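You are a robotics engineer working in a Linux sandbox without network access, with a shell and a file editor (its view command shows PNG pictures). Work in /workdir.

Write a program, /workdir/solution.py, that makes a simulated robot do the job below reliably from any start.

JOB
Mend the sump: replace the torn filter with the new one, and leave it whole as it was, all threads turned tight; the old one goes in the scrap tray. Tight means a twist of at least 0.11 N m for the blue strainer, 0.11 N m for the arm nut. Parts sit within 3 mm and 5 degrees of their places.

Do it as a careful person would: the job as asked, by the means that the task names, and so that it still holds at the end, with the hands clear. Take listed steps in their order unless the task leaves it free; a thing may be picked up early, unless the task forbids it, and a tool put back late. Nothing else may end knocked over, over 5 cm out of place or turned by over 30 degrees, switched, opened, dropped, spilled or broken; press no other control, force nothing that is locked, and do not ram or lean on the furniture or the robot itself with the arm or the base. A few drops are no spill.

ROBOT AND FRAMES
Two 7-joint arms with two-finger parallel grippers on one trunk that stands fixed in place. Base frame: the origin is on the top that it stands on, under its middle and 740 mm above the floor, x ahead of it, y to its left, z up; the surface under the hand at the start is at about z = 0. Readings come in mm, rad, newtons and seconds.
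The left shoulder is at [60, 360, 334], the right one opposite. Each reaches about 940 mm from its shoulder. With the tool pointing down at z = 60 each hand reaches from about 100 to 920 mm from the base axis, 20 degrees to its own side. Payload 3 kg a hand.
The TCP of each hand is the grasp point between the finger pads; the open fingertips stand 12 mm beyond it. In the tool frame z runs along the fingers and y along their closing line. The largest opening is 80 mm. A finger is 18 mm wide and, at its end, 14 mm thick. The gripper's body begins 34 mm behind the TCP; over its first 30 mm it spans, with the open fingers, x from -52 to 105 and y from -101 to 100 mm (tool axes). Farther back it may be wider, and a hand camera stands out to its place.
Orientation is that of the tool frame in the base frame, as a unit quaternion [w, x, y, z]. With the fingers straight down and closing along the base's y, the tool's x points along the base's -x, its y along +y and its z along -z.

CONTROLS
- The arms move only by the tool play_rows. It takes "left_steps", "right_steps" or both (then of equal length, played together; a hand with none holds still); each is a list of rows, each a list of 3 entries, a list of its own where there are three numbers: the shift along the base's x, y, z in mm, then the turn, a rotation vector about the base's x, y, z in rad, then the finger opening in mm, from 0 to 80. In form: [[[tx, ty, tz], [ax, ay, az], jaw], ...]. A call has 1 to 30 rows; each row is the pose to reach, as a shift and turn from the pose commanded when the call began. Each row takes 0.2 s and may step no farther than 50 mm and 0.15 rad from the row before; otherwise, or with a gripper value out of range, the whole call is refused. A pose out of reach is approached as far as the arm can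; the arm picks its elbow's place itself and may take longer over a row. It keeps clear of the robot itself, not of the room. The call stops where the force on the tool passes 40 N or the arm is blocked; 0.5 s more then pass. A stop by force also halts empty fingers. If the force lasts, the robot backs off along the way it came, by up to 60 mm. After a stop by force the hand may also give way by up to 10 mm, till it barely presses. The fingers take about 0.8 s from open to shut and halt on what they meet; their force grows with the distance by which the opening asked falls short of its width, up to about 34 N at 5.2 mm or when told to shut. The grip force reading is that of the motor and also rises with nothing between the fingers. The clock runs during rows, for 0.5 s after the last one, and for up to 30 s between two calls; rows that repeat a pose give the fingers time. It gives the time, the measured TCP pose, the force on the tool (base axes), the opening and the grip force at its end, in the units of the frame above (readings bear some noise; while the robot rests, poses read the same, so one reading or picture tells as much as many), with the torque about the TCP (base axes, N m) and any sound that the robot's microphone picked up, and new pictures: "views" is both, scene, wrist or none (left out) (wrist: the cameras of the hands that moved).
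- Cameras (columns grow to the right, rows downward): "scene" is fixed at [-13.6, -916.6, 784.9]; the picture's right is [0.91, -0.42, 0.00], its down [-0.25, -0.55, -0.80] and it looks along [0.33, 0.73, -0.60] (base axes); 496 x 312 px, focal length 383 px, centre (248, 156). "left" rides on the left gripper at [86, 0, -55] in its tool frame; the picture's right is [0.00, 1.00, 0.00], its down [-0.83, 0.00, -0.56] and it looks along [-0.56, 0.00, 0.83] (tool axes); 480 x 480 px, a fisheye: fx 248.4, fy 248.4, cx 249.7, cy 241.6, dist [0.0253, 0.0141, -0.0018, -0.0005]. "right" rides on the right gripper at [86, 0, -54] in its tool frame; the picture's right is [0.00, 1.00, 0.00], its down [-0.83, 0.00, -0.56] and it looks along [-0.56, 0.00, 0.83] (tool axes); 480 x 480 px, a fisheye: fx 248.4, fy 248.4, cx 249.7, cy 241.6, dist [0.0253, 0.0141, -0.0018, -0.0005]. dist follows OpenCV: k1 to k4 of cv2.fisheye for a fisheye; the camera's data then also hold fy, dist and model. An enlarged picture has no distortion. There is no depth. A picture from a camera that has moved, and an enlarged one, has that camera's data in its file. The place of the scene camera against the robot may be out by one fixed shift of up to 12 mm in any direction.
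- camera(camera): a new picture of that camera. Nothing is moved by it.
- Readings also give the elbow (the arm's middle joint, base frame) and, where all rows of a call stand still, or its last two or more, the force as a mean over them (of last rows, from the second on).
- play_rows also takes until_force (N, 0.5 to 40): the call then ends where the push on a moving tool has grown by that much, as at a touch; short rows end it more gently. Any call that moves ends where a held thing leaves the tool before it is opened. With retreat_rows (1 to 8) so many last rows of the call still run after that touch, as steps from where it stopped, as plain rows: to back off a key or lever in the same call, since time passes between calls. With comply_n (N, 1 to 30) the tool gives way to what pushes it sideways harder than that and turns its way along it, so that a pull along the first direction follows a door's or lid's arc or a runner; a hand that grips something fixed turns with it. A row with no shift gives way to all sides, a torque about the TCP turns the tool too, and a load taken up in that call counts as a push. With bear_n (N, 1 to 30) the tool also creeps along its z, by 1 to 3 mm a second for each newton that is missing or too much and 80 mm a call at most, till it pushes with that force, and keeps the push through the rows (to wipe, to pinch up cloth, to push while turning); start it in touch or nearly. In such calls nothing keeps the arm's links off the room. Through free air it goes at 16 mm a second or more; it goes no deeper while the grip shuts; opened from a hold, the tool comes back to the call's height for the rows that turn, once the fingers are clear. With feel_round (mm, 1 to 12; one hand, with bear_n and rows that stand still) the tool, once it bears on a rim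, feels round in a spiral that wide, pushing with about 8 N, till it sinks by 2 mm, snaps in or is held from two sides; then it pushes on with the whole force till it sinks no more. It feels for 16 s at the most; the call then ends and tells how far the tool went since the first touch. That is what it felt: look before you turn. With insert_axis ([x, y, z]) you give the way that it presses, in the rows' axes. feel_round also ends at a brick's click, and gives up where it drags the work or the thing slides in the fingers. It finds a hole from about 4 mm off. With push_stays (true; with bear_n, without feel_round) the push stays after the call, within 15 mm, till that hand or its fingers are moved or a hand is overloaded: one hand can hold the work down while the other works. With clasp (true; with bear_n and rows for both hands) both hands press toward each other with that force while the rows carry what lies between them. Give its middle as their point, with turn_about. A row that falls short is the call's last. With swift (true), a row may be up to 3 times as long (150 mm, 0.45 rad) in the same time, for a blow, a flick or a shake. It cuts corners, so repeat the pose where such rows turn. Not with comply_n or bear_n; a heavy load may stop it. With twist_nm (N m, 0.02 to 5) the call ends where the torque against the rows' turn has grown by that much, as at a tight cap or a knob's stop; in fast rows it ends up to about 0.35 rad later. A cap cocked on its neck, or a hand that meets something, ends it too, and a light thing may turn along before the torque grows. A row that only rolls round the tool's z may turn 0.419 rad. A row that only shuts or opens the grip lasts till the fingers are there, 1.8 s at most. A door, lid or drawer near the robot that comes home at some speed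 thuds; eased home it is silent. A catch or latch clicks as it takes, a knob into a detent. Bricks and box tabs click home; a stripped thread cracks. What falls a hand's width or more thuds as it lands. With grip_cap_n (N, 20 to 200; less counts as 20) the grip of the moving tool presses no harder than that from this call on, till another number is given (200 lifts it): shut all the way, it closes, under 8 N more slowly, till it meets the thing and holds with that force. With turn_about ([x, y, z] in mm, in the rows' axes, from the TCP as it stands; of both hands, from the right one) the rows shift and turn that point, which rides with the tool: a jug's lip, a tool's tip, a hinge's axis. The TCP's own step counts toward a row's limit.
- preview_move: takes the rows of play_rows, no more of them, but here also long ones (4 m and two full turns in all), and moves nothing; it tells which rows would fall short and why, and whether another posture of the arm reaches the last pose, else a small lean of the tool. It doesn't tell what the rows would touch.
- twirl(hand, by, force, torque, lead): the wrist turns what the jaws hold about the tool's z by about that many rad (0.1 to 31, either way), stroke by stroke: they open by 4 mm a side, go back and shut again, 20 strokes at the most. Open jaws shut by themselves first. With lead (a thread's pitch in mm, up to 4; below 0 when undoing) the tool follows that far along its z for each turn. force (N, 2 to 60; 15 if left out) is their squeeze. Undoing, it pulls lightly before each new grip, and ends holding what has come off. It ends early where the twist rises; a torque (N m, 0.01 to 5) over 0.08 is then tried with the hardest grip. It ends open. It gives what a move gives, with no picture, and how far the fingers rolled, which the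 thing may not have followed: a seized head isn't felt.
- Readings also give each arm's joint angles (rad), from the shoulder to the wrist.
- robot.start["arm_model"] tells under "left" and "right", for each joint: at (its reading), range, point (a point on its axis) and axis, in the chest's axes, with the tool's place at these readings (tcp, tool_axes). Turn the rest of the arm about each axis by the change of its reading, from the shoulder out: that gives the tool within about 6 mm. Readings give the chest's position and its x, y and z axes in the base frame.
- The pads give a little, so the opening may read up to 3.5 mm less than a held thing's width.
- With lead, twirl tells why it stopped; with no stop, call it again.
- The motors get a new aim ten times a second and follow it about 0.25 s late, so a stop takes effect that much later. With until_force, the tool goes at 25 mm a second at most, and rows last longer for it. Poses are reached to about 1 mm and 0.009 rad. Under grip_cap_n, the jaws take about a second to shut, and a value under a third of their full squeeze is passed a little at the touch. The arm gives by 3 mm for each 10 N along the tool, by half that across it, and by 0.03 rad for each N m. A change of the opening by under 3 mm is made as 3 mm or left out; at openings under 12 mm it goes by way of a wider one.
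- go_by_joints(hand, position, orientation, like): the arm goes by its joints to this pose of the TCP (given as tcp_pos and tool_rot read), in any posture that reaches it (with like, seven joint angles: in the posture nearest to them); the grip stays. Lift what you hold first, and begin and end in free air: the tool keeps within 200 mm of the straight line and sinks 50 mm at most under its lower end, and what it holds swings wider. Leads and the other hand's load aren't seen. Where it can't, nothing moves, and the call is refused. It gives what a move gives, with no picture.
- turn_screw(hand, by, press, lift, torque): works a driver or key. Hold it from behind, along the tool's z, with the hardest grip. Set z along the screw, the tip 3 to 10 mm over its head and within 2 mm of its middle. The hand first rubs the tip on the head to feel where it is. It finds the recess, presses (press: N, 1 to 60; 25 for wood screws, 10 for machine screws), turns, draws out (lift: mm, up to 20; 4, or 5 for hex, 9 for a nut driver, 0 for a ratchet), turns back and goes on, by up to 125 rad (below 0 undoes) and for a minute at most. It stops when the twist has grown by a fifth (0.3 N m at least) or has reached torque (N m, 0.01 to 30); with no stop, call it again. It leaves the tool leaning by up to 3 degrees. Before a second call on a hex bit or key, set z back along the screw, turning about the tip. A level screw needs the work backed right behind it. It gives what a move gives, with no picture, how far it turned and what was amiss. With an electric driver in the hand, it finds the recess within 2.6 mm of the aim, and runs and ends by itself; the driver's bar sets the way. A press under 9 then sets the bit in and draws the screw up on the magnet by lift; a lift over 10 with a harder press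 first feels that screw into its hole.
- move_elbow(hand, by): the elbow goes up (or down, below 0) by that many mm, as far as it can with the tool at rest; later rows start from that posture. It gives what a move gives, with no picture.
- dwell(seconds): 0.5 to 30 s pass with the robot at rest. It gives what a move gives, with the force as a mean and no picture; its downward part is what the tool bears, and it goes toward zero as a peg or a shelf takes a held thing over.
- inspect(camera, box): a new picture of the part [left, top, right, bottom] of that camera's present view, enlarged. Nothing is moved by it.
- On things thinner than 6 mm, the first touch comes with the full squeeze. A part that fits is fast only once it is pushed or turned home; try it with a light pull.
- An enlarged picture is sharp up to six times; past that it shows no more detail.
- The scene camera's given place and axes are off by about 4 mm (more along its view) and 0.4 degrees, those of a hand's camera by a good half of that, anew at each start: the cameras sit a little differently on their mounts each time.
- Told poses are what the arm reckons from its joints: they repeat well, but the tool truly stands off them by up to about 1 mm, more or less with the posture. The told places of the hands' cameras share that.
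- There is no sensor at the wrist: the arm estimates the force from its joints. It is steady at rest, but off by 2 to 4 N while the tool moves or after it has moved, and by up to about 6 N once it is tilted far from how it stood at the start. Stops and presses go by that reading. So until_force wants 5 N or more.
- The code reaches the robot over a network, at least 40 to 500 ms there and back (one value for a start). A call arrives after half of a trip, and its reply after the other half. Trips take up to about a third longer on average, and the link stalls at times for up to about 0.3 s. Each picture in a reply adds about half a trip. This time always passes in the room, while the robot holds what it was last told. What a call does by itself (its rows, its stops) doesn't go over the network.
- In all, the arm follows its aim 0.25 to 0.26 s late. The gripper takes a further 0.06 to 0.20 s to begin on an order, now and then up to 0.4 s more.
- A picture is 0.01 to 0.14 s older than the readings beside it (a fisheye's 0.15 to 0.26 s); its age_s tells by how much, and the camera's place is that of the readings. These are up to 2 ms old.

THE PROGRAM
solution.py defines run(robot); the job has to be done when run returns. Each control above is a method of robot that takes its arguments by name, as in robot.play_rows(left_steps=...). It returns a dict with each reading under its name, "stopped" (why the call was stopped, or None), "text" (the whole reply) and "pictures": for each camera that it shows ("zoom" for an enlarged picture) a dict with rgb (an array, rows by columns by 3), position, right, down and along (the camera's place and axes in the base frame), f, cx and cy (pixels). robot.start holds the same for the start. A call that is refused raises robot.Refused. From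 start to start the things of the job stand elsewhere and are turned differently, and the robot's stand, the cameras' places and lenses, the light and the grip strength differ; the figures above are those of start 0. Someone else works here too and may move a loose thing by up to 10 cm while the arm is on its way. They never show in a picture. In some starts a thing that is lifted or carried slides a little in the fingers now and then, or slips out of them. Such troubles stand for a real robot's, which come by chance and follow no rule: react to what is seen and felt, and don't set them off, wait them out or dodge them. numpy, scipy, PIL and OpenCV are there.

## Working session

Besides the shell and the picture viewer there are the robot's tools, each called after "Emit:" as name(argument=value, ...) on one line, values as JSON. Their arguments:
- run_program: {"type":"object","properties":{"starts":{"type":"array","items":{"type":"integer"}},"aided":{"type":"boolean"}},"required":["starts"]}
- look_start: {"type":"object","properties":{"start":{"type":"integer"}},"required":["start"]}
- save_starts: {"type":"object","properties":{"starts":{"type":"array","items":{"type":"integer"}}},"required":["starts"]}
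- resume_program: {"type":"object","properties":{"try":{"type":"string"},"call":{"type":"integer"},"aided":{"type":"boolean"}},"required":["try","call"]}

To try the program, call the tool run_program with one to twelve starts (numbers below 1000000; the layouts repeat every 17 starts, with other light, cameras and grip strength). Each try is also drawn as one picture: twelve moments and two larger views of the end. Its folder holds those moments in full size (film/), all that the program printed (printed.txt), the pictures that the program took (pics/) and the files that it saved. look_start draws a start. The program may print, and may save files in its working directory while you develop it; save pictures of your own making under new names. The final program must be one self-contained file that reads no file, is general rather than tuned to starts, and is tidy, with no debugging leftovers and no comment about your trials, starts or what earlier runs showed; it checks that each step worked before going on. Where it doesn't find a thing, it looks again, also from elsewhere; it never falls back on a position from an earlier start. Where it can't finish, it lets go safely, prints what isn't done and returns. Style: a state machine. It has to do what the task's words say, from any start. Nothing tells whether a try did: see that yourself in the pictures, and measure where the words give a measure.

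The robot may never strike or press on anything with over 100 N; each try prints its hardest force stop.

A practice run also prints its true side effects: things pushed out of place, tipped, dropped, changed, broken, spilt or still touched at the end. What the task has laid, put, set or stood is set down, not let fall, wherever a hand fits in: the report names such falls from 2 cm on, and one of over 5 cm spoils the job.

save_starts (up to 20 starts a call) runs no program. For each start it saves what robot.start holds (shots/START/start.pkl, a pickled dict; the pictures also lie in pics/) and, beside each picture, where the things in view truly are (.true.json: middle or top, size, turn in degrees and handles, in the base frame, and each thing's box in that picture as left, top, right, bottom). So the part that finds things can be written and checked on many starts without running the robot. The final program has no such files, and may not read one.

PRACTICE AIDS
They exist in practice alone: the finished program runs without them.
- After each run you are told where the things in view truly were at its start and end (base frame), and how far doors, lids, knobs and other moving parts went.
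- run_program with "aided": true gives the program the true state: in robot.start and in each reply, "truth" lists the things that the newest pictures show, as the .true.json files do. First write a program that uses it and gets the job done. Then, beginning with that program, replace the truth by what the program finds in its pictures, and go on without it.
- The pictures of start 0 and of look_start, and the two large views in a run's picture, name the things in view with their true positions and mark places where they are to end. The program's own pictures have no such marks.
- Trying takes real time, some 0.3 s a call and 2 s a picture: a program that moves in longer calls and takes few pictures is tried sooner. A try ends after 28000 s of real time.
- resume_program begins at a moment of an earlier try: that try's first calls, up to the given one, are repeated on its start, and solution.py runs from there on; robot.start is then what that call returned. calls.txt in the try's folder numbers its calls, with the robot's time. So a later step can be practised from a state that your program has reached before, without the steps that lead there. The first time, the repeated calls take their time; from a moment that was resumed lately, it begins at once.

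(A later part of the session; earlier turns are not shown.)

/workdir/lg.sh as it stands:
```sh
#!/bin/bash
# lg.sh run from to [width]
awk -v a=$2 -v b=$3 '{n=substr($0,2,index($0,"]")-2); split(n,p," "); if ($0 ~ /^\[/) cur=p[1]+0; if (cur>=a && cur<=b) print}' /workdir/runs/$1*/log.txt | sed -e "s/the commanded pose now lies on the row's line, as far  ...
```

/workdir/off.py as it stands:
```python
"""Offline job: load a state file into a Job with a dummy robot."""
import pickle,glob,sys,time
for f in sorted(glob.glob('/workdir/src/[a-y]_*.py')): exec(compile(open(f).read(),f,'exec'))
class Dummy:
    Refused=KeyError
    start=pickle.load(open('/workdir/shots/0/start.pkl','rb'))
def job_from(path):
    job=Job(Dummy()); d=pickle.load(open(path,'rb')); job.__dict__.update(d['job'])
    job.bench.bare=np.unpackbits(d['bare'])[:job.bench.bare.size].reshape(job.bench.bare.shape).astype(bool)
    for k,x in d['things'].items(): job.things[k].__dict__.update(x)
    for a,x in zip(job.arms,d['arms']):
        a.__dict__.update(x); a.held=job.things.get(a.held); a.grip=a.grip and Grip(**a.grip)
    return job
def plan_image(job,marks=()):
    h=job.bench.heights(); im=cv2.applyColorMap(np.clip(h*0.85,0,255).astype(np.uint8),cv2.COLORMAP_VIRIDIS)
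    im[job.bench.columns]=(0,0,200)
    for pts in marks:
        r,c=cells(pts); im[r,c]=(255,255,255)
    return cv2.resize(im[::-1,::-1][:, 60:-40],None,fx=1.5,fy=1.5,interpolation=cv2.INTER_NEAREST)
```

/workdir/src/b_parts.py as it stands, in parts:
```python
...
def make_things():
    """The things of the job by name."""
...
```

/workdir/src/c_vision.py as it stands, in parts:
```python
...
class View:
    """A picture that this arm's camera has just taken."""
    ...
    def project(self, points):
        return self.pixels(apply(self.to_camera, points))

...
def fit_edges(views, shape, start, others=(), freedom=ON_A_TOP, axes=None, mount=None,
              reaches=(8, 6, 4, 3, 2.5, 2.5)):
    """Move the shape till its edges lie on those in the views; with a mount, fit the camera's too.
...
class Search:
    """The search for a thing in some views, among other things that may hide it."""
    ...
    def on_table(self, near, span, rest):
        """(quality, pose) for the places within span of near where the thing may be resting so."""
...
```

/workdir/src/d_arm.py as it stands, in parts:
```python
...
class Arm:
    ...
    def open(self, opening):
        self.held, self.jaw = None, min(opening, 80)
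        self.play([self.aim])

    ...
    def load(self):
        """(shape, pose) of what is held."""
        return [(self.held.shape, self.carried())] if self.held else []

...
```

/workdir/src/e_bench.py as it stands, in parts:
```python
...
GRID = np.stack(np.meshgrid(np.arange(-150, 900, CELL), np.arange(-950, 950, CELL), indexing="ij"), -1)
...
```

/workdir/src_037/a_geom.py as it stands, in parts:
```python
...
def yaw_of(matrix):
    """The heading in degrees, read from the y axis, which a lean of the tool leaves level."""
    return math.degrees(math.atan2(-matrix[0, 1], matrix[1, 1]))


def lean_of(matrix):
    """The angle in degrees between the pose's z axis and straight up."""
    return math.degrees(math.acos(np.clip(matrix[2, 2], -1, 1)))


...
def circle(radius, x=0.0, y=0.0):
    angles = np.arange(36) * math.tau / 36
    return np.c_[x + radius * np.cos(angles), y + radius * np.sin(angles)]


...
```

Emit:
run_program(starts=[74,75,76,77,78,79,80,81,82,83,84,85], aided=true)

```text
start 74: the program ran to its end; ended at 960 s after 505 calls; force stops 0; side effects: none; picture: runs/038_start74/film.png
truly, at the start (base frame, mm): filter middle [254.0, -283.0, 29.0], turned -134.0 degrees; steel screen middle [320.0, -50.0, 81.0], turned -90.0 degrees; spray arm middle [320.0, -95.0, 123.0], turned -90.0 degrees; blue strainer middle [320.0, -10.0, 72.0], turned -90.0 degrees; arm nut middle [320.0, -95.0, 146.0], turned -90.0 degrees; scrap tray top [407.0, -386.0, 4.0], turned -61.0 degrees; scrap tray middle [407.0, -386.0, 14.0], turned -61.0 degrees; sump leaflet middle [526.0, 269.0, 133.0], turned -91.0 degrees
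truly, at the end (base frame, mm): steel screen middle [320.0, -50.0, 81.0], turned -90.0 degrees; spray arm middle [320.0, -94.0, 123.0], turned -90.0 degrees; blue strainer middle [320.0, -10.0, 72.0], turned -96.0 degrees; arm nut middle [320.0, -95.0, 146.0], turned 34.0 degrees; torn filter middle [407.0, -387.0, 33.0], turned -124.0 degrees; scrap tray top [407.0, -386.0, 4.0], turned -61.0 degrees; sump leaflet middle [526.0, 269.0, 133.0], turned -91.0 degrees; scrap tray middle [407.0, -386.0, 14.0], turned -61.0 degrees
@369 PUT_IN blue strainer: The blue strainer is tight: it bore 0.21 N m.
@487 PUT_IN arm nut: The arm nut is tight: it bore 0.28 N m.
@505 CHECK : The sump is mended.

start 75: the program ran to its end; ended at 1327 s after 493 calls; force stops 0; side effects: none; picture: runs/038_start75/film.png
truly, at the start (base frame, mm): filter middle [235.0, -485.0, 29.0], turned 67.0 degrees; steel screen middle [370.0, -200.0, 81.0], turned -90.0 degrees; spray arm middle [370.0, -245.0, 123.0], turned -90.0 degrees; blue strainer middle [370.0, -160.0, 72.0], turned -90.0 degrees; arm nut middle [370.0, -245.0, 146.0], turned -90.0 degrees; scrap tray top [479.0, -492.0, 4.0], turned -106.0 degrees; sump leaflet middle [577.0, 149.0, 133.0], turned -72.0 degrees; scrap tray middle [479.0, -492.0, 14.0], turned -106.0 degrees
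truly, at the end (base frame, mm): filter middle [235.0, -485.0, 29.0], turned 67.0 degrees; steel screen middle [370.0, -200.0, 81.0], turned -90.0 degrees; spray arm middle [188.0, -70.0, 15.0], turned -131.0 degrees; blue strainer middle [370.0, -160.0, 72.0], turned -91.0 degrees; arm nut middle [241.0, 18.0, 11.0], turned -84.0 degrees; scrap tray top [479.0, -492.0, 4.0], turned -106.0 degrees
@151 TAKE_OFF spray arm: Trouble: the spray arm slipped in the left hand.
@161 TURN_OVER spray arm: Trouble: no hand can get at the spray arm or its place.
@230 TURN_OVER spray arm: Trouble: no hand can get at the spray arm or its place.
@360 FIND spray arm: Trouble: the spray arm is nowhere to be seen.
@490 FIND spray arm: Trouble: the spray arm is nowhere to be seen.
@490 RECOVER : Giving up: can't find the spray arm.
@493 RECOVER : Not in place: torn filter, filter, steel screen, blue strainer, spray arm, arm nut

start 76: the program ran to its end; ended at 974 s after 513 calls; force stops 0; side effects: none; picture: runs/038_start76/film.png
truly, at the start (base frame, mm): filter middle [266.0, -239.0, 29.0], turned 58.0 degrees; steel screen middle [320.0, -50.0, 81.0], turned -90.0 degrees; spray arm middle [320.0, -95.0, 123.0], turned -90.0 degrees; blue strainer middle [320.0, -10.0, 72.0], turned -90.0 degrees; arm nut middle [320.0, -95.0, 146.0], turned -90.0 degrees; scrap tray top [404.0, -423.0, 4.0], turned -67.0 degrees; sump leaflet middle [536.0, 243.0, 133.0], turned -92.0 degrees; scrap tray middle [404.0, -423.0, 14.0], turned -67.0 degrees
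truly, at the end (base frame, mm): steel screen middle [320.0, -50.0, 81.0], turned -90.0 degrees; spray arm middle [320.0, -94.0, 123.0], turned -90.0 degrees; blue strainer middle [320.0, -10.0, 72.0], turned -95.0 degrees; arm nut middle [320.0, -95.0, 146.0], turned 15.0 degrees; torn filter middle [407.0, -423.0, 33.0], turned -129.0 degrees; scrap tray top [404.0, -423.0, 4.0], turned -67.0 degrees; sump leaflet middle [536.0, 243.0, 133.0], turned -92.0 degrees
@367 PUT_IN blue strainer: The blue strainer is tight: it bore 0.37 N m.
@495 PUT_IN arm nut: The arm nut is tight: it bore 0.60 N m.
@513 CHECK : The sump is mended.

start 77: the program ran to its end; ended at 1629 s after 766 calls; force stops 0; side effects: none; picture: runs/038_start77/film.png
truly, at the start (base frame, mm): filter middle [307.0, -406.0, 29.0], turned 92.0 degrees; steel screen middle [320.0, -50.0, 81.0], turned -90.0 degrees; spray arm middle [320.0, -95.0, 123.0], turned -90.0 degrees; blue strainer middle [320.0, -10.0, 72.0], turned -90.0 degrees; arm nut middle [320.0, -95.0, 146.0], turned -90.0 degrees; scrap tray top [478.0, -289.0, 4.0], turned -94.0 degrees; sump leaflet middle [550.0, 148.0, 133.0], turned -84.0 degrees; scrap tray middle [478.0, -289.0, 14.0], turned -94.0 degrees
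truly, at the end (base frame, mm): steel screen middle [320.0, -49.0, 81.0], turned -90.0 degrees; spray arm middle [320.0, -94.0, 123.0], turned -90.0 degrees; blue strainer middle [320.0, -10.0, 72.0], turned 64.0 degrees; arm nut middle [320.0, -95.0, 146.0], turned -2.0 degrees; torn filter middle [478.0, -290.0, 33.0], turned 5.0 degrees; scrap tray top [478.0, -289.0, 4.0], turned -94.0 degrees; sump leaflet middle [550.0, 148.0, 133.0], turned -84.0 degrees; scrap tray middle [478.0, -289.0, 14.0], turned -94.0 degrees
@364 PUT_IN blue strainer: Trouble: the blue strainer slipped in the left hand.
@390 SET_RIGHT blue strainer: Trouble: the blue strainer isn't where it was.
@622 PUT_IN blue strainer: The blue strainer is tight: it bore 0.58 N m.
@744 PUT_IN arm nut: The arm nut is tight: it bore 0.73 N m.
@766 CHECK : The sump is mended.

start 78: the program ran to its end; ended at 962 s after 530 calls; force stops 0; side effects: none; picture: runs/038_start78/film.png
truly, at the start (base frame, mm): filter middle [418.0, -462.0, 29.0], turned 138.0 degrees; steel screen middle [370.0, -100.0, 81.0], turned -90.0 degrees; spray arm middle [370.0, -145.0, 123.0], turned -90.0 degrees; blue strainer middle [370.0, -60.0, 72.0], turned -90.0 degrees; arm nut middle [370.0, -145.0, 146.0], turned -90.0 degrees; scrap tray top [346.0, -325.0, 4.0], turned 63.0 degrees; sump leaflet middle [609.0, 208.0, 133.0], turned -92.0 degrees
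truly, at the end (base frame, mm): steel screen middle [369.0, -100.0, 81.0], turned -90.0 degrees; spray arm middle [370.0, -144.0, 123.0], turned -90.0 degrees; blue strainer middle [370.0, -60.0, 72.0], turned -7.0 degrees; arm nut middle [370.0, -145.0, 146.0], turned 0.0 degrees; torn filter middle [348.0, -325.0, 33.0], turned -112.0 degrees; scrap tray top [346.0, -325.0, 4.0], turned 63.0 degrees; sump leaflet middle [609.0, 208.0, 133.0], turned -92.0 degrees
@375 PUT_IN blue strainer: The blue strainer is tight: it bore 0.47 N m.
@512 PUT_IN arm nut: The arm nut is tight: it bore 0.78 N m.
@530 CHECK : The sump is mended.

start 79: the program ran to its end; ended at 1055 s after 518 calls; force stops 0; side effects: none; picture: runs/038_start79/film.png
truly, at the start (base frame, mm): filter middle [80.0, -187.0, 29.0], turned -116.0 degrees; steel screen middle [320.0, -50.0, 81.0], turned -90.0 degrees; spray arm middle [320.0, -95.0, 123.0], turned -90.0 degrees; blue strainer middle [320.0, -10.0, 72.0], turned -90.0 degrees; arm nut middle [320.0, -95.0, 146.0], turned -90.0 degrees; scrap tray top [391.0, -289.0, 4.0], turned 62.0 degrees; scrap tray middle [391.0, -289.0, 14.0], turned 62.0 degrees; sump leaflet middle [513.0, 285.0, 133.0], turned -86.0 degrees
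truly, at the end (base frame, mm): steel screen middle [320.0, -50.0, 81.0], turned -90.0 degrees; spray arm middle [320.0, -94.0, 123.0], turned -90.0 degrees; blue strainer middle [320.0, -10.0, 72.0], turned -7.0 degrees; arm nut middle [320.0, -95.0, 146.0], turned -4.0 degrees; torn filter middle [393.0, -289.0, 33.0], turned -108.0 degrees; scrap tray top [391.0, -289.0, 4.0], turned 62.0 degrees; sump leaflet middle [513.0, 285.0, 133.0], turned -86.0 degrees
@376 PUT_IN blue strainer: The blue strainer is tight: it bore 0.50 N m.
@500 PUT_IN arm nut: The arm nut is tight: it bore 0.32 N m.
@518 CHECK : The sump is mended.

start 80: the program ran to its end; ended at 1430 s after 707 calls; force stops 0; side effects: none; picture: runs/038_start80/film.png
truly, at the start (base frame, mm): steel screen middle [320.0, -50.0, 81.0], turned -90.0 degrees; spray arm middle [320.0, -95.0, 123.0], turned -90.0 degrees; blue strainer middle [320.0, -10.0, 72.0], turned -90.0 degrees; arm nut middle [320.0, -95.0, 146.0], turned -90.0 degrees; scrap tray top [256.0, -371.0, 4.0], turned -87.0 degrees; sump leaflet middle [548.0, 231.0, 133.0], turned -86.0 degrees; scrap tray middle [256.0, -371.0, 14.0], turned -87.0 degrees
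truly, at the end (base frame, mm): steel screen middle [320.0, -50.0, 81.0], turned -90.0 degrees; spray arm middle [320.0, -94.0, 123.0], turned 90.0 degrees; blue strainer middle [320.0, -10.0, 72.0], turned -96.0 degrees; arm nut middle [320.0, -95.0, 146.0], turned 16.0 degrees; torn filter middle [261.0, -373.0, 33.0], turned -166.0 degrees; scrap tray top [256.0, -371.0, 4.0], turned -87.0 degrees; sump leaflet middle [548.0, 231.0, 133.0], turned -86.0 degrees
@422 PUT_IN blue strainer: The blue strainer is tight: it bore 0.35 N m.
@446 PUT_IN spray arm: Trouble: the spray arm slipped in the right hand.
@453 PUT_IN spray arm: Trouble: no hand can get at the spray arm or its place.
@494 TURN_OVER spray arm: Trouble: the spray arm isn't where it was.
@689 PUT_IN arm nut: The arm nut is tight: it bore 0.64 N m.
@707 CHECK : The sump is mended.

start 81: the program ran to its end; ended at 1026 s after 548 calls; force stops 0; side effects: none; picture: runs/038_start81/film.png
truly, at the start (base frame, mm): filter middle [192.0, -229.0, 29.0], turned 29.0 degrees; steel screen middle [370.0, -200.0, 81.0], turned -90.0 degrees; spray arm middle [370.0, -245.0, 123.0], turned -90.0 degrees; blue strainer middle [370.0, -160.0, 72.0], turned -90.0 degrees; arm nut middle [370.0, -245.0, 146.0], turned -90.0 degrees; scrap tray top [302.0, -497.0, 4.0], turned 158.0 degrees; sump leaflet middle [602.0, 72.0, 133.0], turned -98.0 degrees; scrap tray middle [302.0, -497.0, 14.0], turned 158.0 degrees
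truly, at the end (base frame, mm): steel screen middle [370.0, -200.0, 81.0], turned -90.0 degrees; spray arm middle [370.0, -246.0, 123.0], turned -90.0 degrees; blue strainer middle [370.0, -160.0, 72.0], turned -7.0 degrees; arm nut middle [370.0, -245.0, 146.0], turned 2.0 degrees; torn filter middle [300.0, -499.0, 33.0], turned 157.0 degrees; scrap tray top [302.0, -497.0, 4.0], turned 158.0 degrees
@230 SCRAP torn filter: Trouble: the torn filter slipped in the left hand.
@408 PUT_IN blue strainer: The blue strainer is tight: it bore 0.53 N m.
@526 PUT_IN arm nut: The arm nut is tight: it bore 0.67 N m.
@548 CHECK : The sump is mended.

start 82: the program ran to its end; ended at 1026 s after 541 calls; force stops 0; side effects: none; picture: runs/038_start82/film.png
truly, at the start (base frame, mm): filter middle [316.0, -443.0, 29.0], turned 9.0 degrees; steel screen middle [320.0, -250.0, 81.0], turned -90.0 degrees; spray arm middle [320.0, -295.0, 123.0], turned -90.0 degrees; blue strainer middle [320.0, -210.0, 72.0], turned -90.0 degrees; arm nut middle [320.0, -295.0, 146.0], turned -90.0 degrees; scrap tray top [176.0, -617.0, 4.0], turned 42.0 degrees; sump leaflet middle [579.0, -5.0, 133.0], turned -89.0 degrees
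truly, at the end (base frame, mm): steel screen middle [320.0, -251.0, 81.0], turned -90.0 degrees; spray arm middle [321.0, -296.0, 123.0], turned -90.0 degrees; blue strainer middle [320.0, -210.0, 72.0], turned -7.0 degrees; arm nut middle [320.0, -295.0, 146.0], turned -2.0 degrees; torn filter middle [177.0, -617.0, 33.0], turned 139.0 degrees; scrap tray top [176.0, -617.0, 4.0], turned 42.0 degrees
@395 PUT_IN blue strainer: The blue strainer is tight: it bore 0.46 N m.
@515 PUT_IN arm nut: The arm nut is tight: it bore 0.48 N m.
@541 CHECK : The sump is mended.

start 83: the program ran to its end; ended at 1007 s after 545 calls; force stops 0; side effects: none; picture: runs/038_start83/film.png
truly, at the start (base frame, mm): filter middle [164.0, -166.0, 29.0], turned -148.0 degrees; steel screen middle [370.0, -50.0, 81.0], turned -90.0 degrees; spray arm middle [370.0, -95.0, 123.0], turned -90.0 degrees; blue strainer middle [370.0, -10.0, 72.0], turned -90.0 degrees; arm nut middle [370.0, -95.0, 146.0], turned -90.0 degrees; scrap tray top [348.0, -432.0, 4.0], turned -93.0 degrees; scrap tray middle [348.0, -432.0, 14.0], turned -93.0 degrees; sump leaflet middle [595.0, 90.0, 133.0], turned -86.0 degrees
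truly, at the end (base frame, mm): steel screen middle [370.0, -51.0, 81.0], turned -90.0 degrees; spray arm middle [370.0, -94.0, 123.0], turned -90.0 degrees; blue strainer middle [370.0, -10.0, 72.0], turned -8.0 degrees; arm nut middle [370.0, -95.0, 146.0], turned 9.0 degrees; torn filter middle [351.0, -432.0, 33.0], turned -150.0 degrees; scrap tray top [348.0, -432.0, 4.0], turned -93.0 degrees
@401 PUT_IN blue strainer: The blue strainer is tight: it bore 0.59 N m.
@523 PUT_IN arm nut: The arm nut is tight: it bore 0.35 N m.
@545 CHECK : The sump is mended.

start 84: the program ran to its end; ended at 1076 s after 548 calls; force stops 0; side effects: none; picture: runs/038_start84/film.png
truly, at the start (base frame, mm): filter middle [145.0, -252.0, 29.0], turned 92.0 degrees; steel screen middle [320.0, -50.0, 81.0], turned -90.0 degrees; spray arm middle [320.0, -95.0, 123.0], turned -90.0 degrees; blue strainer middle [320.0, -10.0, 72.0], turned -90.0 degrees; arm nut middle [320.0, -95.0, 146.0], turned -90.0 degrees; scrap tray top [468.0, -386.0, 4.0], turned -58.0 degrees; sump leaflet middle [550.0, 134.0, 133.0], turned -81.0 degrees; scrap tray middle [468.0, -386.0, 14.0], turned -58.0 degrees
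truly, at the end (base frame, mm): steel screen middle [320.0, -50.0, 81.0], turned -90.0 degrees; spray arm middle [320.0, -94.0, 123.0], turned -90.0 degrees; blue strainer middle [320.0, -10.0, 72.0], turned -96.0 degrees; arm nut middle [320.0, -95.0, 146.0], turned 36.0 degrees; torn filter middle [471.0, -385.0, 33.0], turned -8.0 degrees; scrap tray top [468.0, -386.0, 4.0], turned -58.0 degrees; sump leaflet middle [550.0, 134.0, 133.0], turned -81.0 degrees; scrap tray middle [468.0, -386.0, 14.0], turned -58.0 degrees
@399 PUT_IN blue strainer: The blue strainer is tight: it bore 0.45 N m.
@530 PUT_IN arm nut: The arm nut is tight: it bore 0.28 N m.
@548 CHECK : The sump is mended.

start 85: the program ran to its end; ended at 933 s after 541 calls; force stops 0; side effects: none; picture: runs/038_start85/film.png
truly, at the start (base frame, mm): filter middle [252.0, -309.0, 29.0], turned 118.0 degrees; steel screen middle [320.0, -50.0, 81.0], turned -90.0 degrees; spray arm middle [320.0, -95.0, 123.0], turned -90.0 degrees; blue strainer middle [320.0, -10.0, 72.0], turned -90.0 degrees; arm nut middle [320.0, -95.0, 146.0], turned -90.0 degrees; scrap tray top [361.0, -405.0, 4.0], turned -95.0 degrees; sump leaflet middle [564.0, 181.0, 133.0], turned -84.0 degrees; scrap tray middle [361.0, -405.0, 14.0], turned -95.0 degrees
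truly, at the end (base frame, mm): steel screen middle [321.0, -51.0, 81.0], turned -90.0 degrees; spray arm middle [320.0, -94.0, 123.0], turned -90.0 degrees; blue strainer middle [320.0, -10.0, 72.0], turned -7.0 degrees; arm nut middle [320.0, -95.0, 146.0], turned -1.0 degrees; torn filter middle [361.0, -406.0, 33.0], turned -128.0 degrees; scrap tray top [361.0, -405.0, 4.0], turned -95.0 degrees; sump leaflet middle [564.0, 181.0, 133.0], turned -84.0 degrees
@396 PUT_IN blue strainer: The blue strainer is tight: it bore 0.44 N m.
@519 PUT_IN arm nut: The arm nut is tight: it bore 0.58 N m.
@541 CHECK : The sump is mended.
```

```bash
cd /workdir; grep -l leant runs/038*/log.txt; ./lg.sh 038_start75 141 175 210 | sed 's/ J \[[^]]*\]//' | cut -c1-200
```

```text
[141 237.6] photo sight<set_down<put_aside
[141 237.6] locate [.,arm nut:(249.9 9.7 0.0 y-140.1 l0.0),[250. 9.6 0. ],160,[]] -> True 0.3s TRUE [250.0,10.0,11.0] y-85.0 t0 [0.0,21.0]
[141 237.6] sight [left,arm nut:(249.9 9.7 0.0 y-140.1 l0.0)] -> None 0.4s TRUE [250.0,10.0,11.0] y-85.0 t0 [0.0,21.0]
[141 237.6] set_down [left,(250.0 10.0 0.0 y-0.0 l0.0)] -> None 0.8s
[141 237.6] STATE TAKE_OFF spray arm
[141 237.6] plan [spray arm:(369.5 -245.3 112.0 y-0.2 l0.0),None,False] -> [<left (369.5 -245.3 127.0 y-90.2 l0.0) 0.01>,None] 0.0s
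[143 242.3] follow l 14 (370.4 -244.6 171.4 y-90.1 l0.2) F [0.21,-0.75,0.14] Tz -0.14 o 59.5 
[144 243.4] follow l 2 (370.4 -245.2 154.7 y-90.1 l0.2) F [0.8,-0.5,0.3] Tz -0.05 o 59.5 
[145 244.6] follow l 2 (369.6 -244.8 154.8 y-90.1 l0.2) F [0.7,-0.4,0.6] Tz -0.08 o 59.5 
[146 247.5] feel l 11 {uf: 7.0} (369.3 -245.1 127.3 y-90.1 l0.2) F [0.2,-0.2,1.0] Tz -0.01 o 59.5 
[147 249.1] shut_on l 2 (369.4 -245.1 127.2 y-90.2 l0.2) F [0.88,-0.27,1.04] Tz 0.02 o 39.9 
[148 252.6] feel l 14 {uf: 20} (369.2 -244.9 170.5 y-90.2 l0.2) F [0.4,-0.8,-1.3] Tz -0.23 o 39.9 
[148 252.6] fetch [spray arm:None] -> left 0.2s
[148 252.6] spot [spray arm:None,(0.0 0.0 0.0 y90.0 l0.0),[<left None inf>],[ 369.5 -245.3 171. ],[[370. 30. 0.]]] -> (290.0 90.0 0.0 y-75.0 l0.0) 0.1s
[150 255.2] follow l 20 (336.0 -106.2 177.8 y-121.3 l0.6) F [0.8,-1.2,1.2] Tz -0.13 o 0.0 ['row 7: the held thing left the tool; the commanded pose is now the measured one']
[151 258.0] after_slip r 0 {'seconds': 2} (-117.5 -740.1 450.0 y-115.2 l0.0) F [-0.66,2.16,0.21] Tz 0.05 o 80.1 
[151 258.0] PRINT Trouble: the spray arm slipped in the left hand.
[151 258.0] STATE RECOVER 
[152 261.1] feel l 12 {uf: 12} (336.3 -105.8 209.8 y-121.2 l0.5) F [-0.7,0.3,-0.3] Tz -0.14 o 0.0 
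[152 261.1] STATE FIND spray arm
[154 263.4] follow l 6 (335.8 -106.3 250.2 y-104.5 l0.1) F [-0.57,-0.56,-0.38] Tz -0.3 o 0.0 
[155 263.4] photo examine<find<work
[155 263.4] locate [.,spray arm:None,[ 335.9 -106.2 162.7],250,[]] -> False 0.4s TRUE [188.0,-70.0,15.0] y-131.0 t167 [-12.0,43.0]
[155 263.4] locate [.,spray arm:None,[355.7 -23.2 303.7],600,[]] -> False 0.9s TRUE [188.0,-70.0,15.0] y-131.0 t167 [-12.0,43.0]
[157 269.3] follow l 15 (335.4 -106.2 249.7 y-14.5 l0.4) F [-0.42,-0.35,0.34] Tz -0.03 o 0.0 
[158 269.3] photo examine<find<work
[158 269.3] locate [.,spray arm:None,[ 335.9 -106.2 162.7],250,[]] -> False 0.7s TRUE [188.0,-70.0,15.0] y-131.0 t167 [-12.0,43.0]
[158 269.3] locate [.,spray arm:None,[251.5 -86.7 302.9],600,[]] -> False 1.0s TRUE [188.0,-70.0,15.0] y-131.0 t167 [-12.0,43.0]
[160 277.8] follow l 26 (335.3 -106.5 250.0 y165.6 l0.1) F [1.11,-0.88,0.68] Tz -0.09 o 0.0 
[161 277.8] photo examine<find<work
[161 277.8] locate [.,spray arm:(181.3 -63.5 21.5 y142.3 l180.0),[ 335.9 -106.2 162.7],250,[]] -> True 0.4s TRUE [188.0,-70.0,15.0] y-131.0 t167 [-12.0,43.0]
[161 277.8] examine [spray arm:(190.6 -72.8 31.2 y138.9 l162.8),(335.9 -106.2 162.7 y-31.2 l0.5)] -> True 28.5s TRUE [188.0,-70.0,15.0] y-131.0 t167 [-12.0,43.0]
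[161 277.8] STATE TURN_OVER spray arm
[161 277.8] PRINT Trouble: no hand can get at the spray arm or its place.
[161 277.8] STATE RECOVER 
[161 277.8] STATE FIND spray arm
[161 277.8] examine [spray arm:None,(190.6 -72.8 31.2 y138.9 l162.8)] -> False 0.3s TRUE [188.0,-70.0,15.0] y-131.0 t167 [-12.0,43.0]
[163 310.2] follow l 28 (480.0 360.6 450.2 y-0.0 l0.1) F [-0.03,-0.79,-0.05] Tz -0.18 o 0.0 
[164 312.4] swing l 0 (424.5 569.6 450.2 y29.8 l0.2) F [0.0,-1.1,1.4] Tz -0.08 o 0.0 
[165 316.7] swing r 0 (480.4 -359.6 449.3 y0.0 l0.2) F [0.1,1.4,-0.9] Tz 0.14 o 80.1 
[167 319.0] follow r 6 (420.4 -359.9 379.7 y-0.1 l0.1) F [-0.03,2.0,0.67] Tz 0.18 o 80.1 
[168 319.0] photo find<work<work
[168 319.0] locate [.,spray arm:(191.7 -55.8 21.5 y143.4 l180.0),[190.6 -72.8 31.2],250,[]] -> True 0.5s TRUE [188.0,-70.0,15.0] y-131.0 t167 [-12.0,43.0]
[168 319.0] examine [spray arm:(191.7 -55.8 21.5 y143.4 l180.0),(191.7 -55.8 21.5 y143.4 l180.0)] -> False 0.3s TRUE [188.0,-70.0,15.0] y-131.0 t167 [-12.0,43.0]
[170 324.4] follow r 15 (336.5 -30.3 379.8 y90.0 l0.2) F [-0.69,1.4,1.18] Tz -0.02 o 80.1 
[171 324.4] photo find<work<work
[171 324.4] examine [spray arm:(191.7 -55.8 21.5 y143.4 l180.0),(191.7 -55.8 21.5 y143.4 l180.0)] -> False 0.0s TRUE [188.0,-70.0,15.0] y-131.0 t167 [-12.0,43.0]
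[173 328.9] follow r 15 (531.6 -139.9 380.4 y180.0 l0.4) F [0.03,1.97,1.08] Tz -0.02 o 80.1 
[174 328.9] photo find<work<work
[174 328.9] examine [spray arm:(191.7 -55.8 21.5 y143.4 l180.0),(191.7 -55.8 21.5 y143.4 l180.0)] -> False 0.0s TRUE [188.0,-70.0,15.0] y-131.0 t167 [-12.0,43.0]
```

View /workdir/runs/038_start75/film.png

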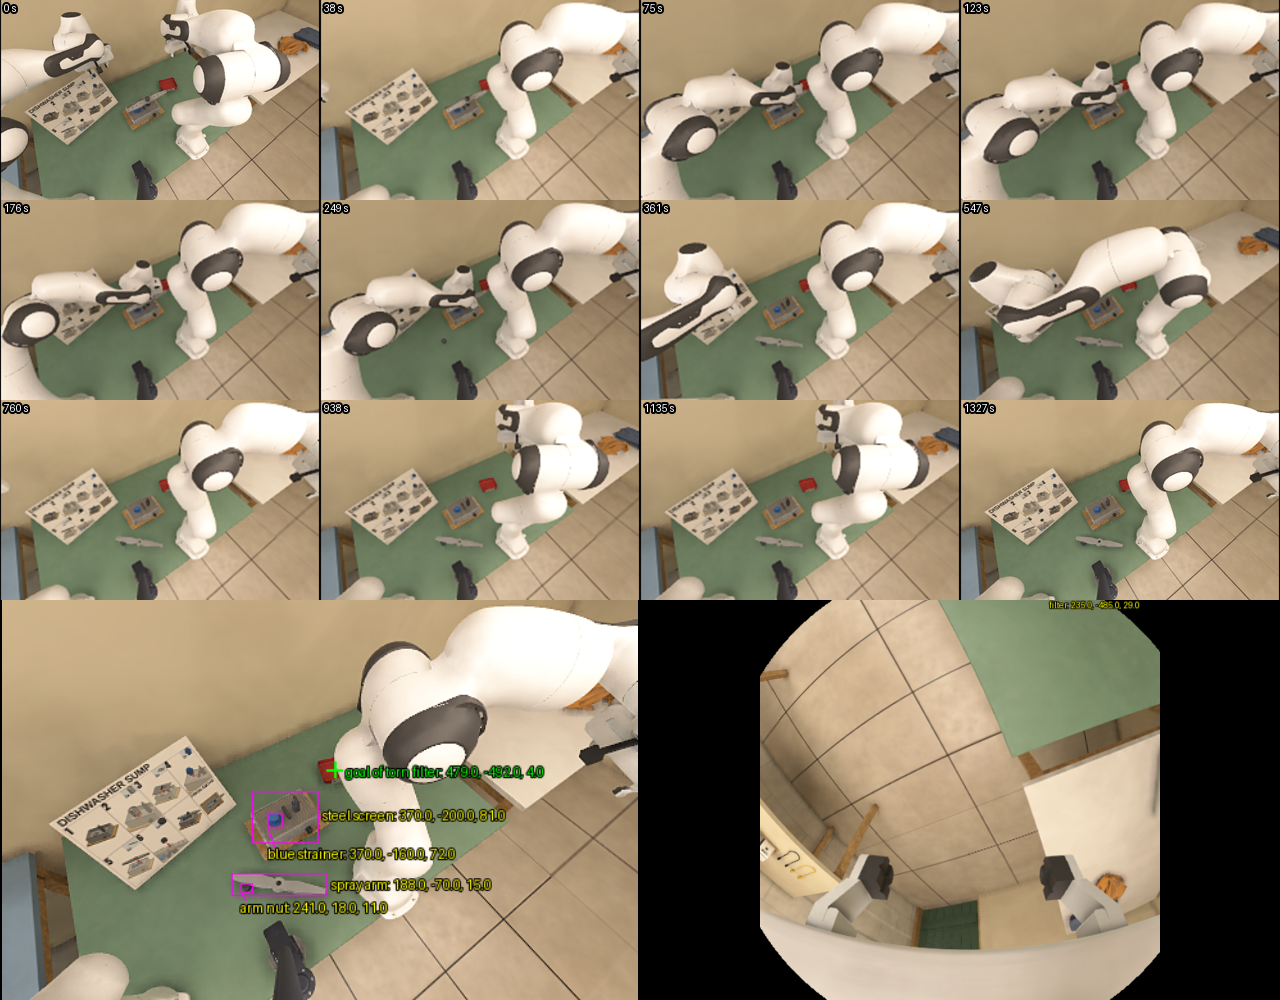

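```bash
cd /workdir && cat > t3.py <<'E'
from off import *
import types
ims=[]
for run,n in (('038_start75',155),('038_start75',161),('038_start75',171),('038_start75',174)):
    d=pickle.load(open(f'runs/{run}/v{n:03d}.pkl','rb'))
    arm=types.SimpleNamespace(tool=d['tool'],mount=d['mount'],opening=d['opening'],white=d['white'])
    v=View(d['picture'],arm); im=cv2.resize(d['picture']['rgb'][...,::-1].copy(),None,fx=1.4,fy=1.4)
    for c in ((0,0),(60,-360),(60,360)):
      for r,col in ((30,(0,255,0)),(88,(0,0,255))):
        for z in (0,100,200,300):
            p=v.project(np.c_[circle(r,*c),np.full(36,z)])*1.4
            for q in p: cv2.circle(im,tuple(np.round(q).astype(int)),1,col,-1)
    ims.append(im)
cv2.imwrite('t.png',np.vstack([np.hstack(ims[:2]),np.hstack(ims[2:])]))
E
python3 t3.py; python3 - <<'E'
import pickle
s=pickle.load(open('/workdir/shots/0/start.pkl','rb')); print(s['text'][:1500]); print([k for k in s])
E
```

```text
clock: 0.0
left_tcp_pos: [552.0, -13.9, 424.1]
left_tool_rot: [0.0, 0.0, 1.0, 0.0]
left_force: [0.0, 0.0, 0.0]
left_wrist_torque: [0.01, 0.0, 0.0]
left_opening: 80.0
left_grip_force: 0.1
left_joint angles: [0.459, 0.183, 0.211, 1.602, -0.038, 1.363, 0.675]
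left_elbow: [174.9, 284.0, 630.0]
right_tcp_pos: [441.2, -454.6, 409.7]
right_tool_rot: [0.0, -0.001, 1.0, 0.0]
right_force: [-0.1, 0.0, -0.3]
right_wrist_torque: [-0.02, 0.02, -0.01]
right_opening: 80.0
right_grip_force: 0.0
right_joint angles: [-0.204, -0.524, -0.033, 2.388, -0.016, 1.278, -0.23]
right_elbow: [-24.9, -345.0, 648.9]
chest position: [0.1, -0.1, 334.2]
chest axes: [[1.0, 0.0, 0.0], [0.0, 1.0, 0.0], [0.0, 0.0, 1.0]]
['stopped', 'text', 'clock', 'left_tcp_pos', 'left_tool_rot', 'left_force', 'left_wrist_torque', 'left_opening', 'left_grip_force', 'left_joint angles', 'left_elbow', 'right_tcp_pos', 'right_tool_rot', 'right_force', 'right_wrist_torque', 'right_opening', 'right_grip_force', 'right_joint angles', 'right_elbow', 'chest position', 'chest axes', 'pictures', 'arm_model']
```

View /workdir/t.png

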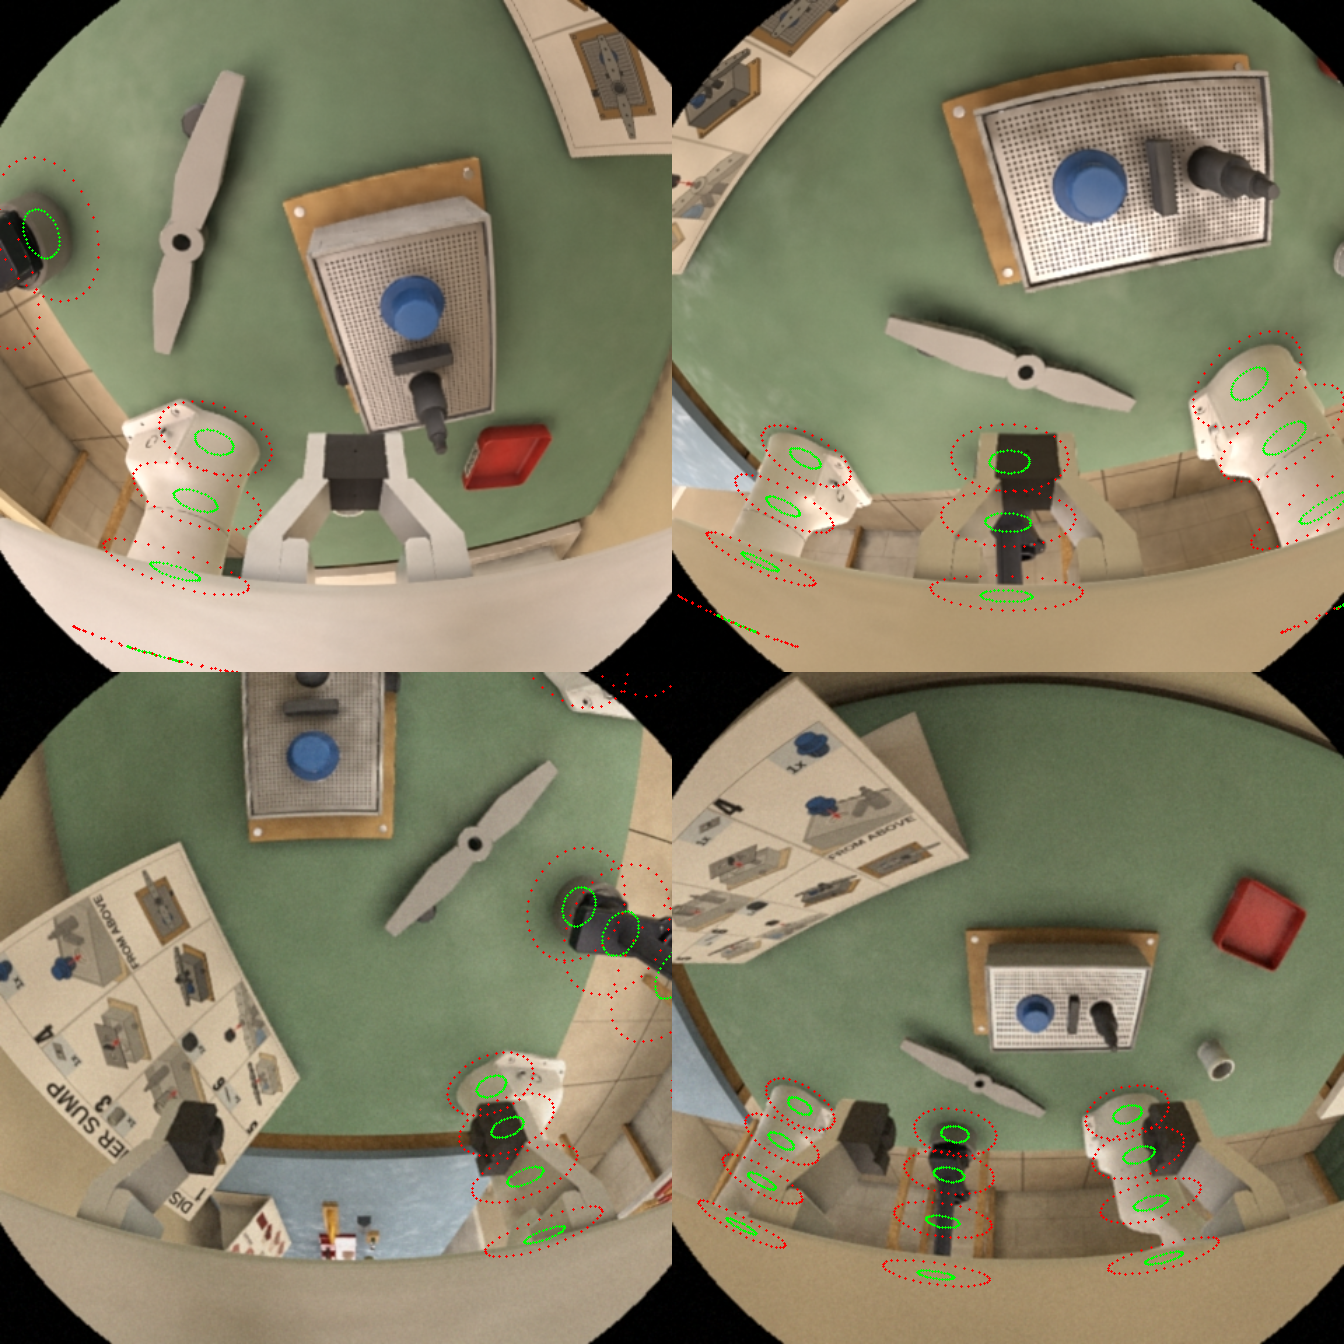

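```bash
cd /workdir && grep -h -B1 "leant" runs/036_start11/log.txt | cut -c1-230; cat > t4.py <<'E'
import off
from off import *
def show(s): return '-' if s is None or s.tool is None else '%s(%d,%d y%d l%d c%.2f)'%(s.arm.side[0],*s.tool[:2,3],yaw_of(s.tool),180-lean_of(s.tool),s.cost)
def setr(j,r):
    j.bench.off_robot=np.minimum(np.min([np.linalg.norm(GRID-a.shoulder[:2],axis=-1) for a in j.arms],axis=0)-88,np.linalg.norm(GRID,axis=-1)-r)
    j.bench.wall=GRID[j.bench.bare.sum(1)>20,0,0].max()
for f in ('038_start75/state161','038_start75/state230','038_start80/state453'):
  d=pickle.load(open(f'runs/{f}.pkl','rb')); print(f,d['state'],d['things']['spray arm']['pose'] is not None)
E
python3 t4.py; ./lg.sh 038_start80 443 500 200 | sed 's/ J \[[^]]*\]//' | grep -v "photo\|follow\|swing" | cut -c1-190
```

```text
[280  497.7]     follow l 2  (80.3 -186.6 77.7 y-103.0 l20.0) F [-3.4, 0.6, 0.8] Tz 0.15 o 68.0 J [1.2, 0.5, 0.3, 2.4, -0.4, -0.0, -0.0] 
[281  500.6]     feel l 11 {'until_force': 7.0} (80.2 -186.7 49.7 y-103.1 l20.0) F [-1.9, 1.4, 0.7] Tz 0.15 o 68.0 J [1.2, 0.5, 0.2, 2.4, -0.5, -0.1, 0.1] ['the left forearm leant on something, up to 18 N']
038_start75/state161 FIND False
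038_start75/state230 FIND False
038_start80/state453 RECOVER True
[443 876.5] feel r 7 {uf: 20} (230.9 170.2 27.0 y179.9 l0.1) F [-0.5,-1.6,-2.0] Tz -0.06 o 40.0 
[443 876.5] fetch [spray arm:None,(320.7 -94.8 112.0 y0.1 l0.0)] -> right 2.0s
[446 881.3] after_slip r 0 {'seconds': 2} (231.1 169.5 135.5 y179.9 l0.1) F [1.09,-2.1,-0.29] Tz -0.12 o 0.0 
[446 881.3] PRINT Trouble: the spray arm slipped in the right hand.
[446 881.3] STATE RECOVER 
[447 884.5] feel r 12 {uf: 12} (231.7 169.2 167.3 y179.9 l0.1) F [0.2,-1.7,-2.8] Tz -0.1 o 0.0 
[447 884.5] STATE FIND spray arm
[450 888.0] locate [.,spray arm:(229.4 179.2 0.0 y88.5 l0.0),[231.1 169.5 120.5],250,[]] -> True 0.7s TRUE [229.0,180.0,11.0] y-1.0 t0 [0.0,22.0]
[450 888.0] examine [spray arm:(229.4 179.2 0.0 y88.5 l0.0),(231.1 169.5 120.5 y89.9 l0.1)] -> True 0.8s TRUE [229.0,180.0,11.0] y-1.0 t0 [0.0,22.0]
[450 888.0] STATE PUT_IN spray arm
[450 888.0] plan [spray arm:(229.4 179.2 0.0 y88.5 l0.0),(320.7 -94.8 112.0 y0.1 l0.0),True] -> [<right (229.4 179.2 15.0 y178.5 l0.0) 0.19>,None] 0.0s
[453 892.7] locate [.,spray arm:(229.1 179.8 21.5 y-91.6 l180.0),[229.4 179.2 0. ],160,[]] -> True 0.5s TRUE [229.0,180.0,11.0] y-1.0 t0 [0.0,22.0]
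[453 892.7] sight [right,spray arm:(229.1 179.8 21.5 y-91.6 l180.0)] -> None 0.6s TRUE [229.0,180.0,11.0] y-1.0 t0 [0.0,22.0]
[453 892.7] PRINT Trouble: no hand can get at the spray arm or its place.
[453 892.7] STATE RECOVER 
[454 895.0] open r 1 (229.8 179.0 125.4 y178.3 l0.2) F [0.64,-3.21,0.81] Tz 0.05 o 73.9 
[455 898.3] feel r 12 {uf: 12} (229.3 179.2 156.6 y178.3 l0.2) F [-1.1,-1.7,-1.2] Tz -0.02 o 73.9 
[455 898.3] STATE TURN_OVER spray arm
[455 898.3] plan [spray arm:(229.1 179.8 21.5 y-91.6 l180.0),None,False] -> [<right (289.0 178.1 14.5 y178.4 l0.0) 3.93>,None] 0.0s
[458 900.6] locate [.,spray arm:(229.1 180.0 21.5 y-91.6 l180.0),[229.1 179.8 21.5],160,[]] -> True 1.1s TRUE [229.0,180.0,11.0] y-1.0 t0 [0.0,22.0]
[458 900.6] sight [right,spray arm:(229.1 180.0 21.5 y-91.6 l180.0)] -> None 1.1s TRUE [229.0,180.0,11.0] y-1.0 t0 [0.0,22.0]
[461 904.1] locate [.,spray arm:(228.8 179.8 21.5 y-91.6 l180.0),[229.1 180. 21.5],160,[]] -> True 0.7s TRUE [229.0,180.0,11.0] y-1.0 t0 [0.0,22.0]
[461 904.1] sight [right,spray arm:(228.8 179.8 21.5 y-91.6 l180.0)] -> None 0.8s TRUE [229.0,180.0,11.0] y-1.0 t0 [0.0,22.0]
[463 910.3] feel r 11 {uf: 7.0} (289.2 178.8 14.7 y178.3 l0.2) F [0.8,-2.7,0.5] Tz -0.08 o 58.0 
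[464 911.8] shut_on r 2 (289.2 178.7 14.7 y178.3 l0.2) F [0.8,-2.93,0.8] Tz -0.02 o 37.2 
[465 911.8] seen_in_hand [(228.5 179.4 21.2 y-91.4 l179.7),0.85]
[466 914.7] feel r 7 {uf: 20} (289.1 178.3 26.2 y178.3 l0.3) F [-0.4,-1.6,-2.0] Tz -0.14 o 37.2 
[466 914.7] fetch [spray arm:None] -> right 2.3s
[470 923.9] seen_in_hand [(471.3 -360.9 456.1 y90.4 l179.7),0.84]
[475 939.9] pass_over l 16 {uf: 7} (340.9 8.1 570.6 y-90.0 l90.0) F [0.4,0.1,-1.3] Tz 0.0 o 58.7 
[476 941.6] shut_on l 2 (340.5 8.2 570.7 y-90.0 l90.0) F [-0.59,-0.1,-1.29] Tz 0.47 o 37.9 
[477 943.0] open r 1 (339.8 0.1 449.8 y89.8 l90.1) F [1.42,0.55,0.76] Tz -0.18 o 58.2 
[480 954.0] spot [spray arm:None,(0.0 0.0 0.0 y90.0 l0.0),[<left None inf>],[410.2 359.8 450. ],[[ 510. -170. 0.]]] -> (270.0 190.0 0.0 y75.0 l0.0) 0.3s
[486 965.3] seen_in_hand [(269.8 190.8 71.9 y76.7 l0.2),0.34]
[487 970.9] feel l 28 {uf: 7.0} (328.0 174.5 15.2 y-14.9 l0.1) F [-1.5,-1.5,-0.8] Tz 0.11 o 37.9 ["row 20: FORCE; "]
[488 972.1] open l 1 (328.2 174.5 15.4 y-14.9 l0.1) F [-1.45,-1.64,-1.0] Tz 0.13 o 51.0 
[489 973.4] feel l 2 {uf: 5} (328.2 174.7 13.0 y-14.9 l0.1) F [-0.3,-0.9,-1.9] Tz 0.12 o 51.0 
[490 974.6] open l 1 (328.1 174.6 13.0 y-14.9 l0.1) F [-0.21,-0.82,-1.91] Tz 0.12 o 65.0 
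[491 977.9] feel l 12 {uf: 12} (327.7 174.3 44.9 y-14.9 l0.0) F [1.6,-1.7,0.0] Tz -0.14 o 65.0 
[494 979.9] locate [.,spray arm:(270.0 190.0 0.0 y75.1 l0.0),[270. 190. 0.],160,[]] -> False 0.8s TRUE [270.0,190.0,11.0] y165.0 t180 [0.0,22.0]
[494 979.9] PRINT Trouble: the spray arm isn't where it was.
[494 979.9] STATE RECOVER 
[495 982.5] open l 1 (328.4 174.6 86.0 y-14.9 l0.0) F [-0.46,-1.81,-2.33] Tz 0.03 o 79.0 
[496 985.8] feel l 12 {uf: 12} (327.9 174.4 118.2 y-14.9 l0.0) F [0.6,-1.0,-0.9] Tz -0.01 o 79.0 
[496 985.8] STATE FIND spray arm
```

```bash
cd /workdir && cat > t5.py <<'E'
from off import *
import types
def view_of(path):
    d=pickle.load(open(path,'rb'))
    arm=types.SimpleNamespace(tool=d['tool'],mount=d['mount'],opening=d['opening'],white=d['white'])
    return View(d['picture'],arm),d
if __name__=='__main__':
  T=make_things(); th=T['spray arm']; ims=[]
  for n in (450,453,461,494):
    v,d=view_of(f'runs/038_start80/v{n:03d}.pkl'); t=d['truth']['spray arm']; c=t['centre']
    im=cv2.resize(d['picture']['rgb'][...,::-1].copy(),None,fx=1.4,fy=1.4); ims.append(im)
    s=Search([v],th,[])
    for rest in (th.rests[0],th.rests[2]):
        fits=s.on_table(np.array(c),100,rest)
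        print(n,t['tilt'],lean_of(rest),[(round(q,2),round(fit_edges([v],th.shape,w)[1],2),w[:2,3].round(1)) for q,w in fits])
  cv2.imwrite('t.png',np.vstack([np.hstack(ims[:2]),np.hstack(ims[2:])]))
E
python3 t5.py
```

```text
450 0 0.0 [(np.float64(1.82), 0.84, array([229.5, 179.3])), (np.float64(1.82), 0.84, array([229.5, 179.3]))]
450 0 180.0 [(np.float64(1.71), 0.73, array([228.8, 179.4])), (np.float64(1.71), 0.73, array([228.8, 179.4]))]
453 0 0.0 [(np.float64(1.83), 0.84, array([229.5, 179.8])), (np.float64(1.83), 0.84, array([229.5, 179.8]))]
453 0 180.0 [(np.float64(1.94), 0.95, array([229.1, 179.8])), (np.float64(1.94), 0.95, array([229.1, 179.8]))]
461 0 0.0 [(np.float64(1.66), 0.7, array([231.1, 179.8])), (np.float64(1.66), 0.7, array([231.1, 179.8])), (0.0, 0.26, array([ 87.7, 277.8])), (0.0, 0.26, array([ 87.7, 277.8]))]
461 0 180.0 [(np.float64(1.87), 0.9, array([228.8, 179.8])), (np.float64(1.87), 0.9, array([228.8, 179.8])), (0.0, 0.28, array([ 86.6, 278.3])), (0.0, 0.28, array([ 86.6, 278.3]))]
494 180 0.0 [(0.0, 0.33, array([270.4, 190.3])), (0.0, 0.33, array([270.4, 190.3])), (0.0, 0.18, array([329.9, 174. ])), (0.0, 0.18, array([329.9, 174. ]))]
494 180 180.0 [(np.float64(1.4), 0.62, array([270.4, 190.3])), (np.float64(1.4), 0.62, array([270.4, 190.3])), (0.0, 0.22, array([331.7, 173.4])), (0.0, 0.22, array([331.7, 173.4]))]
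```

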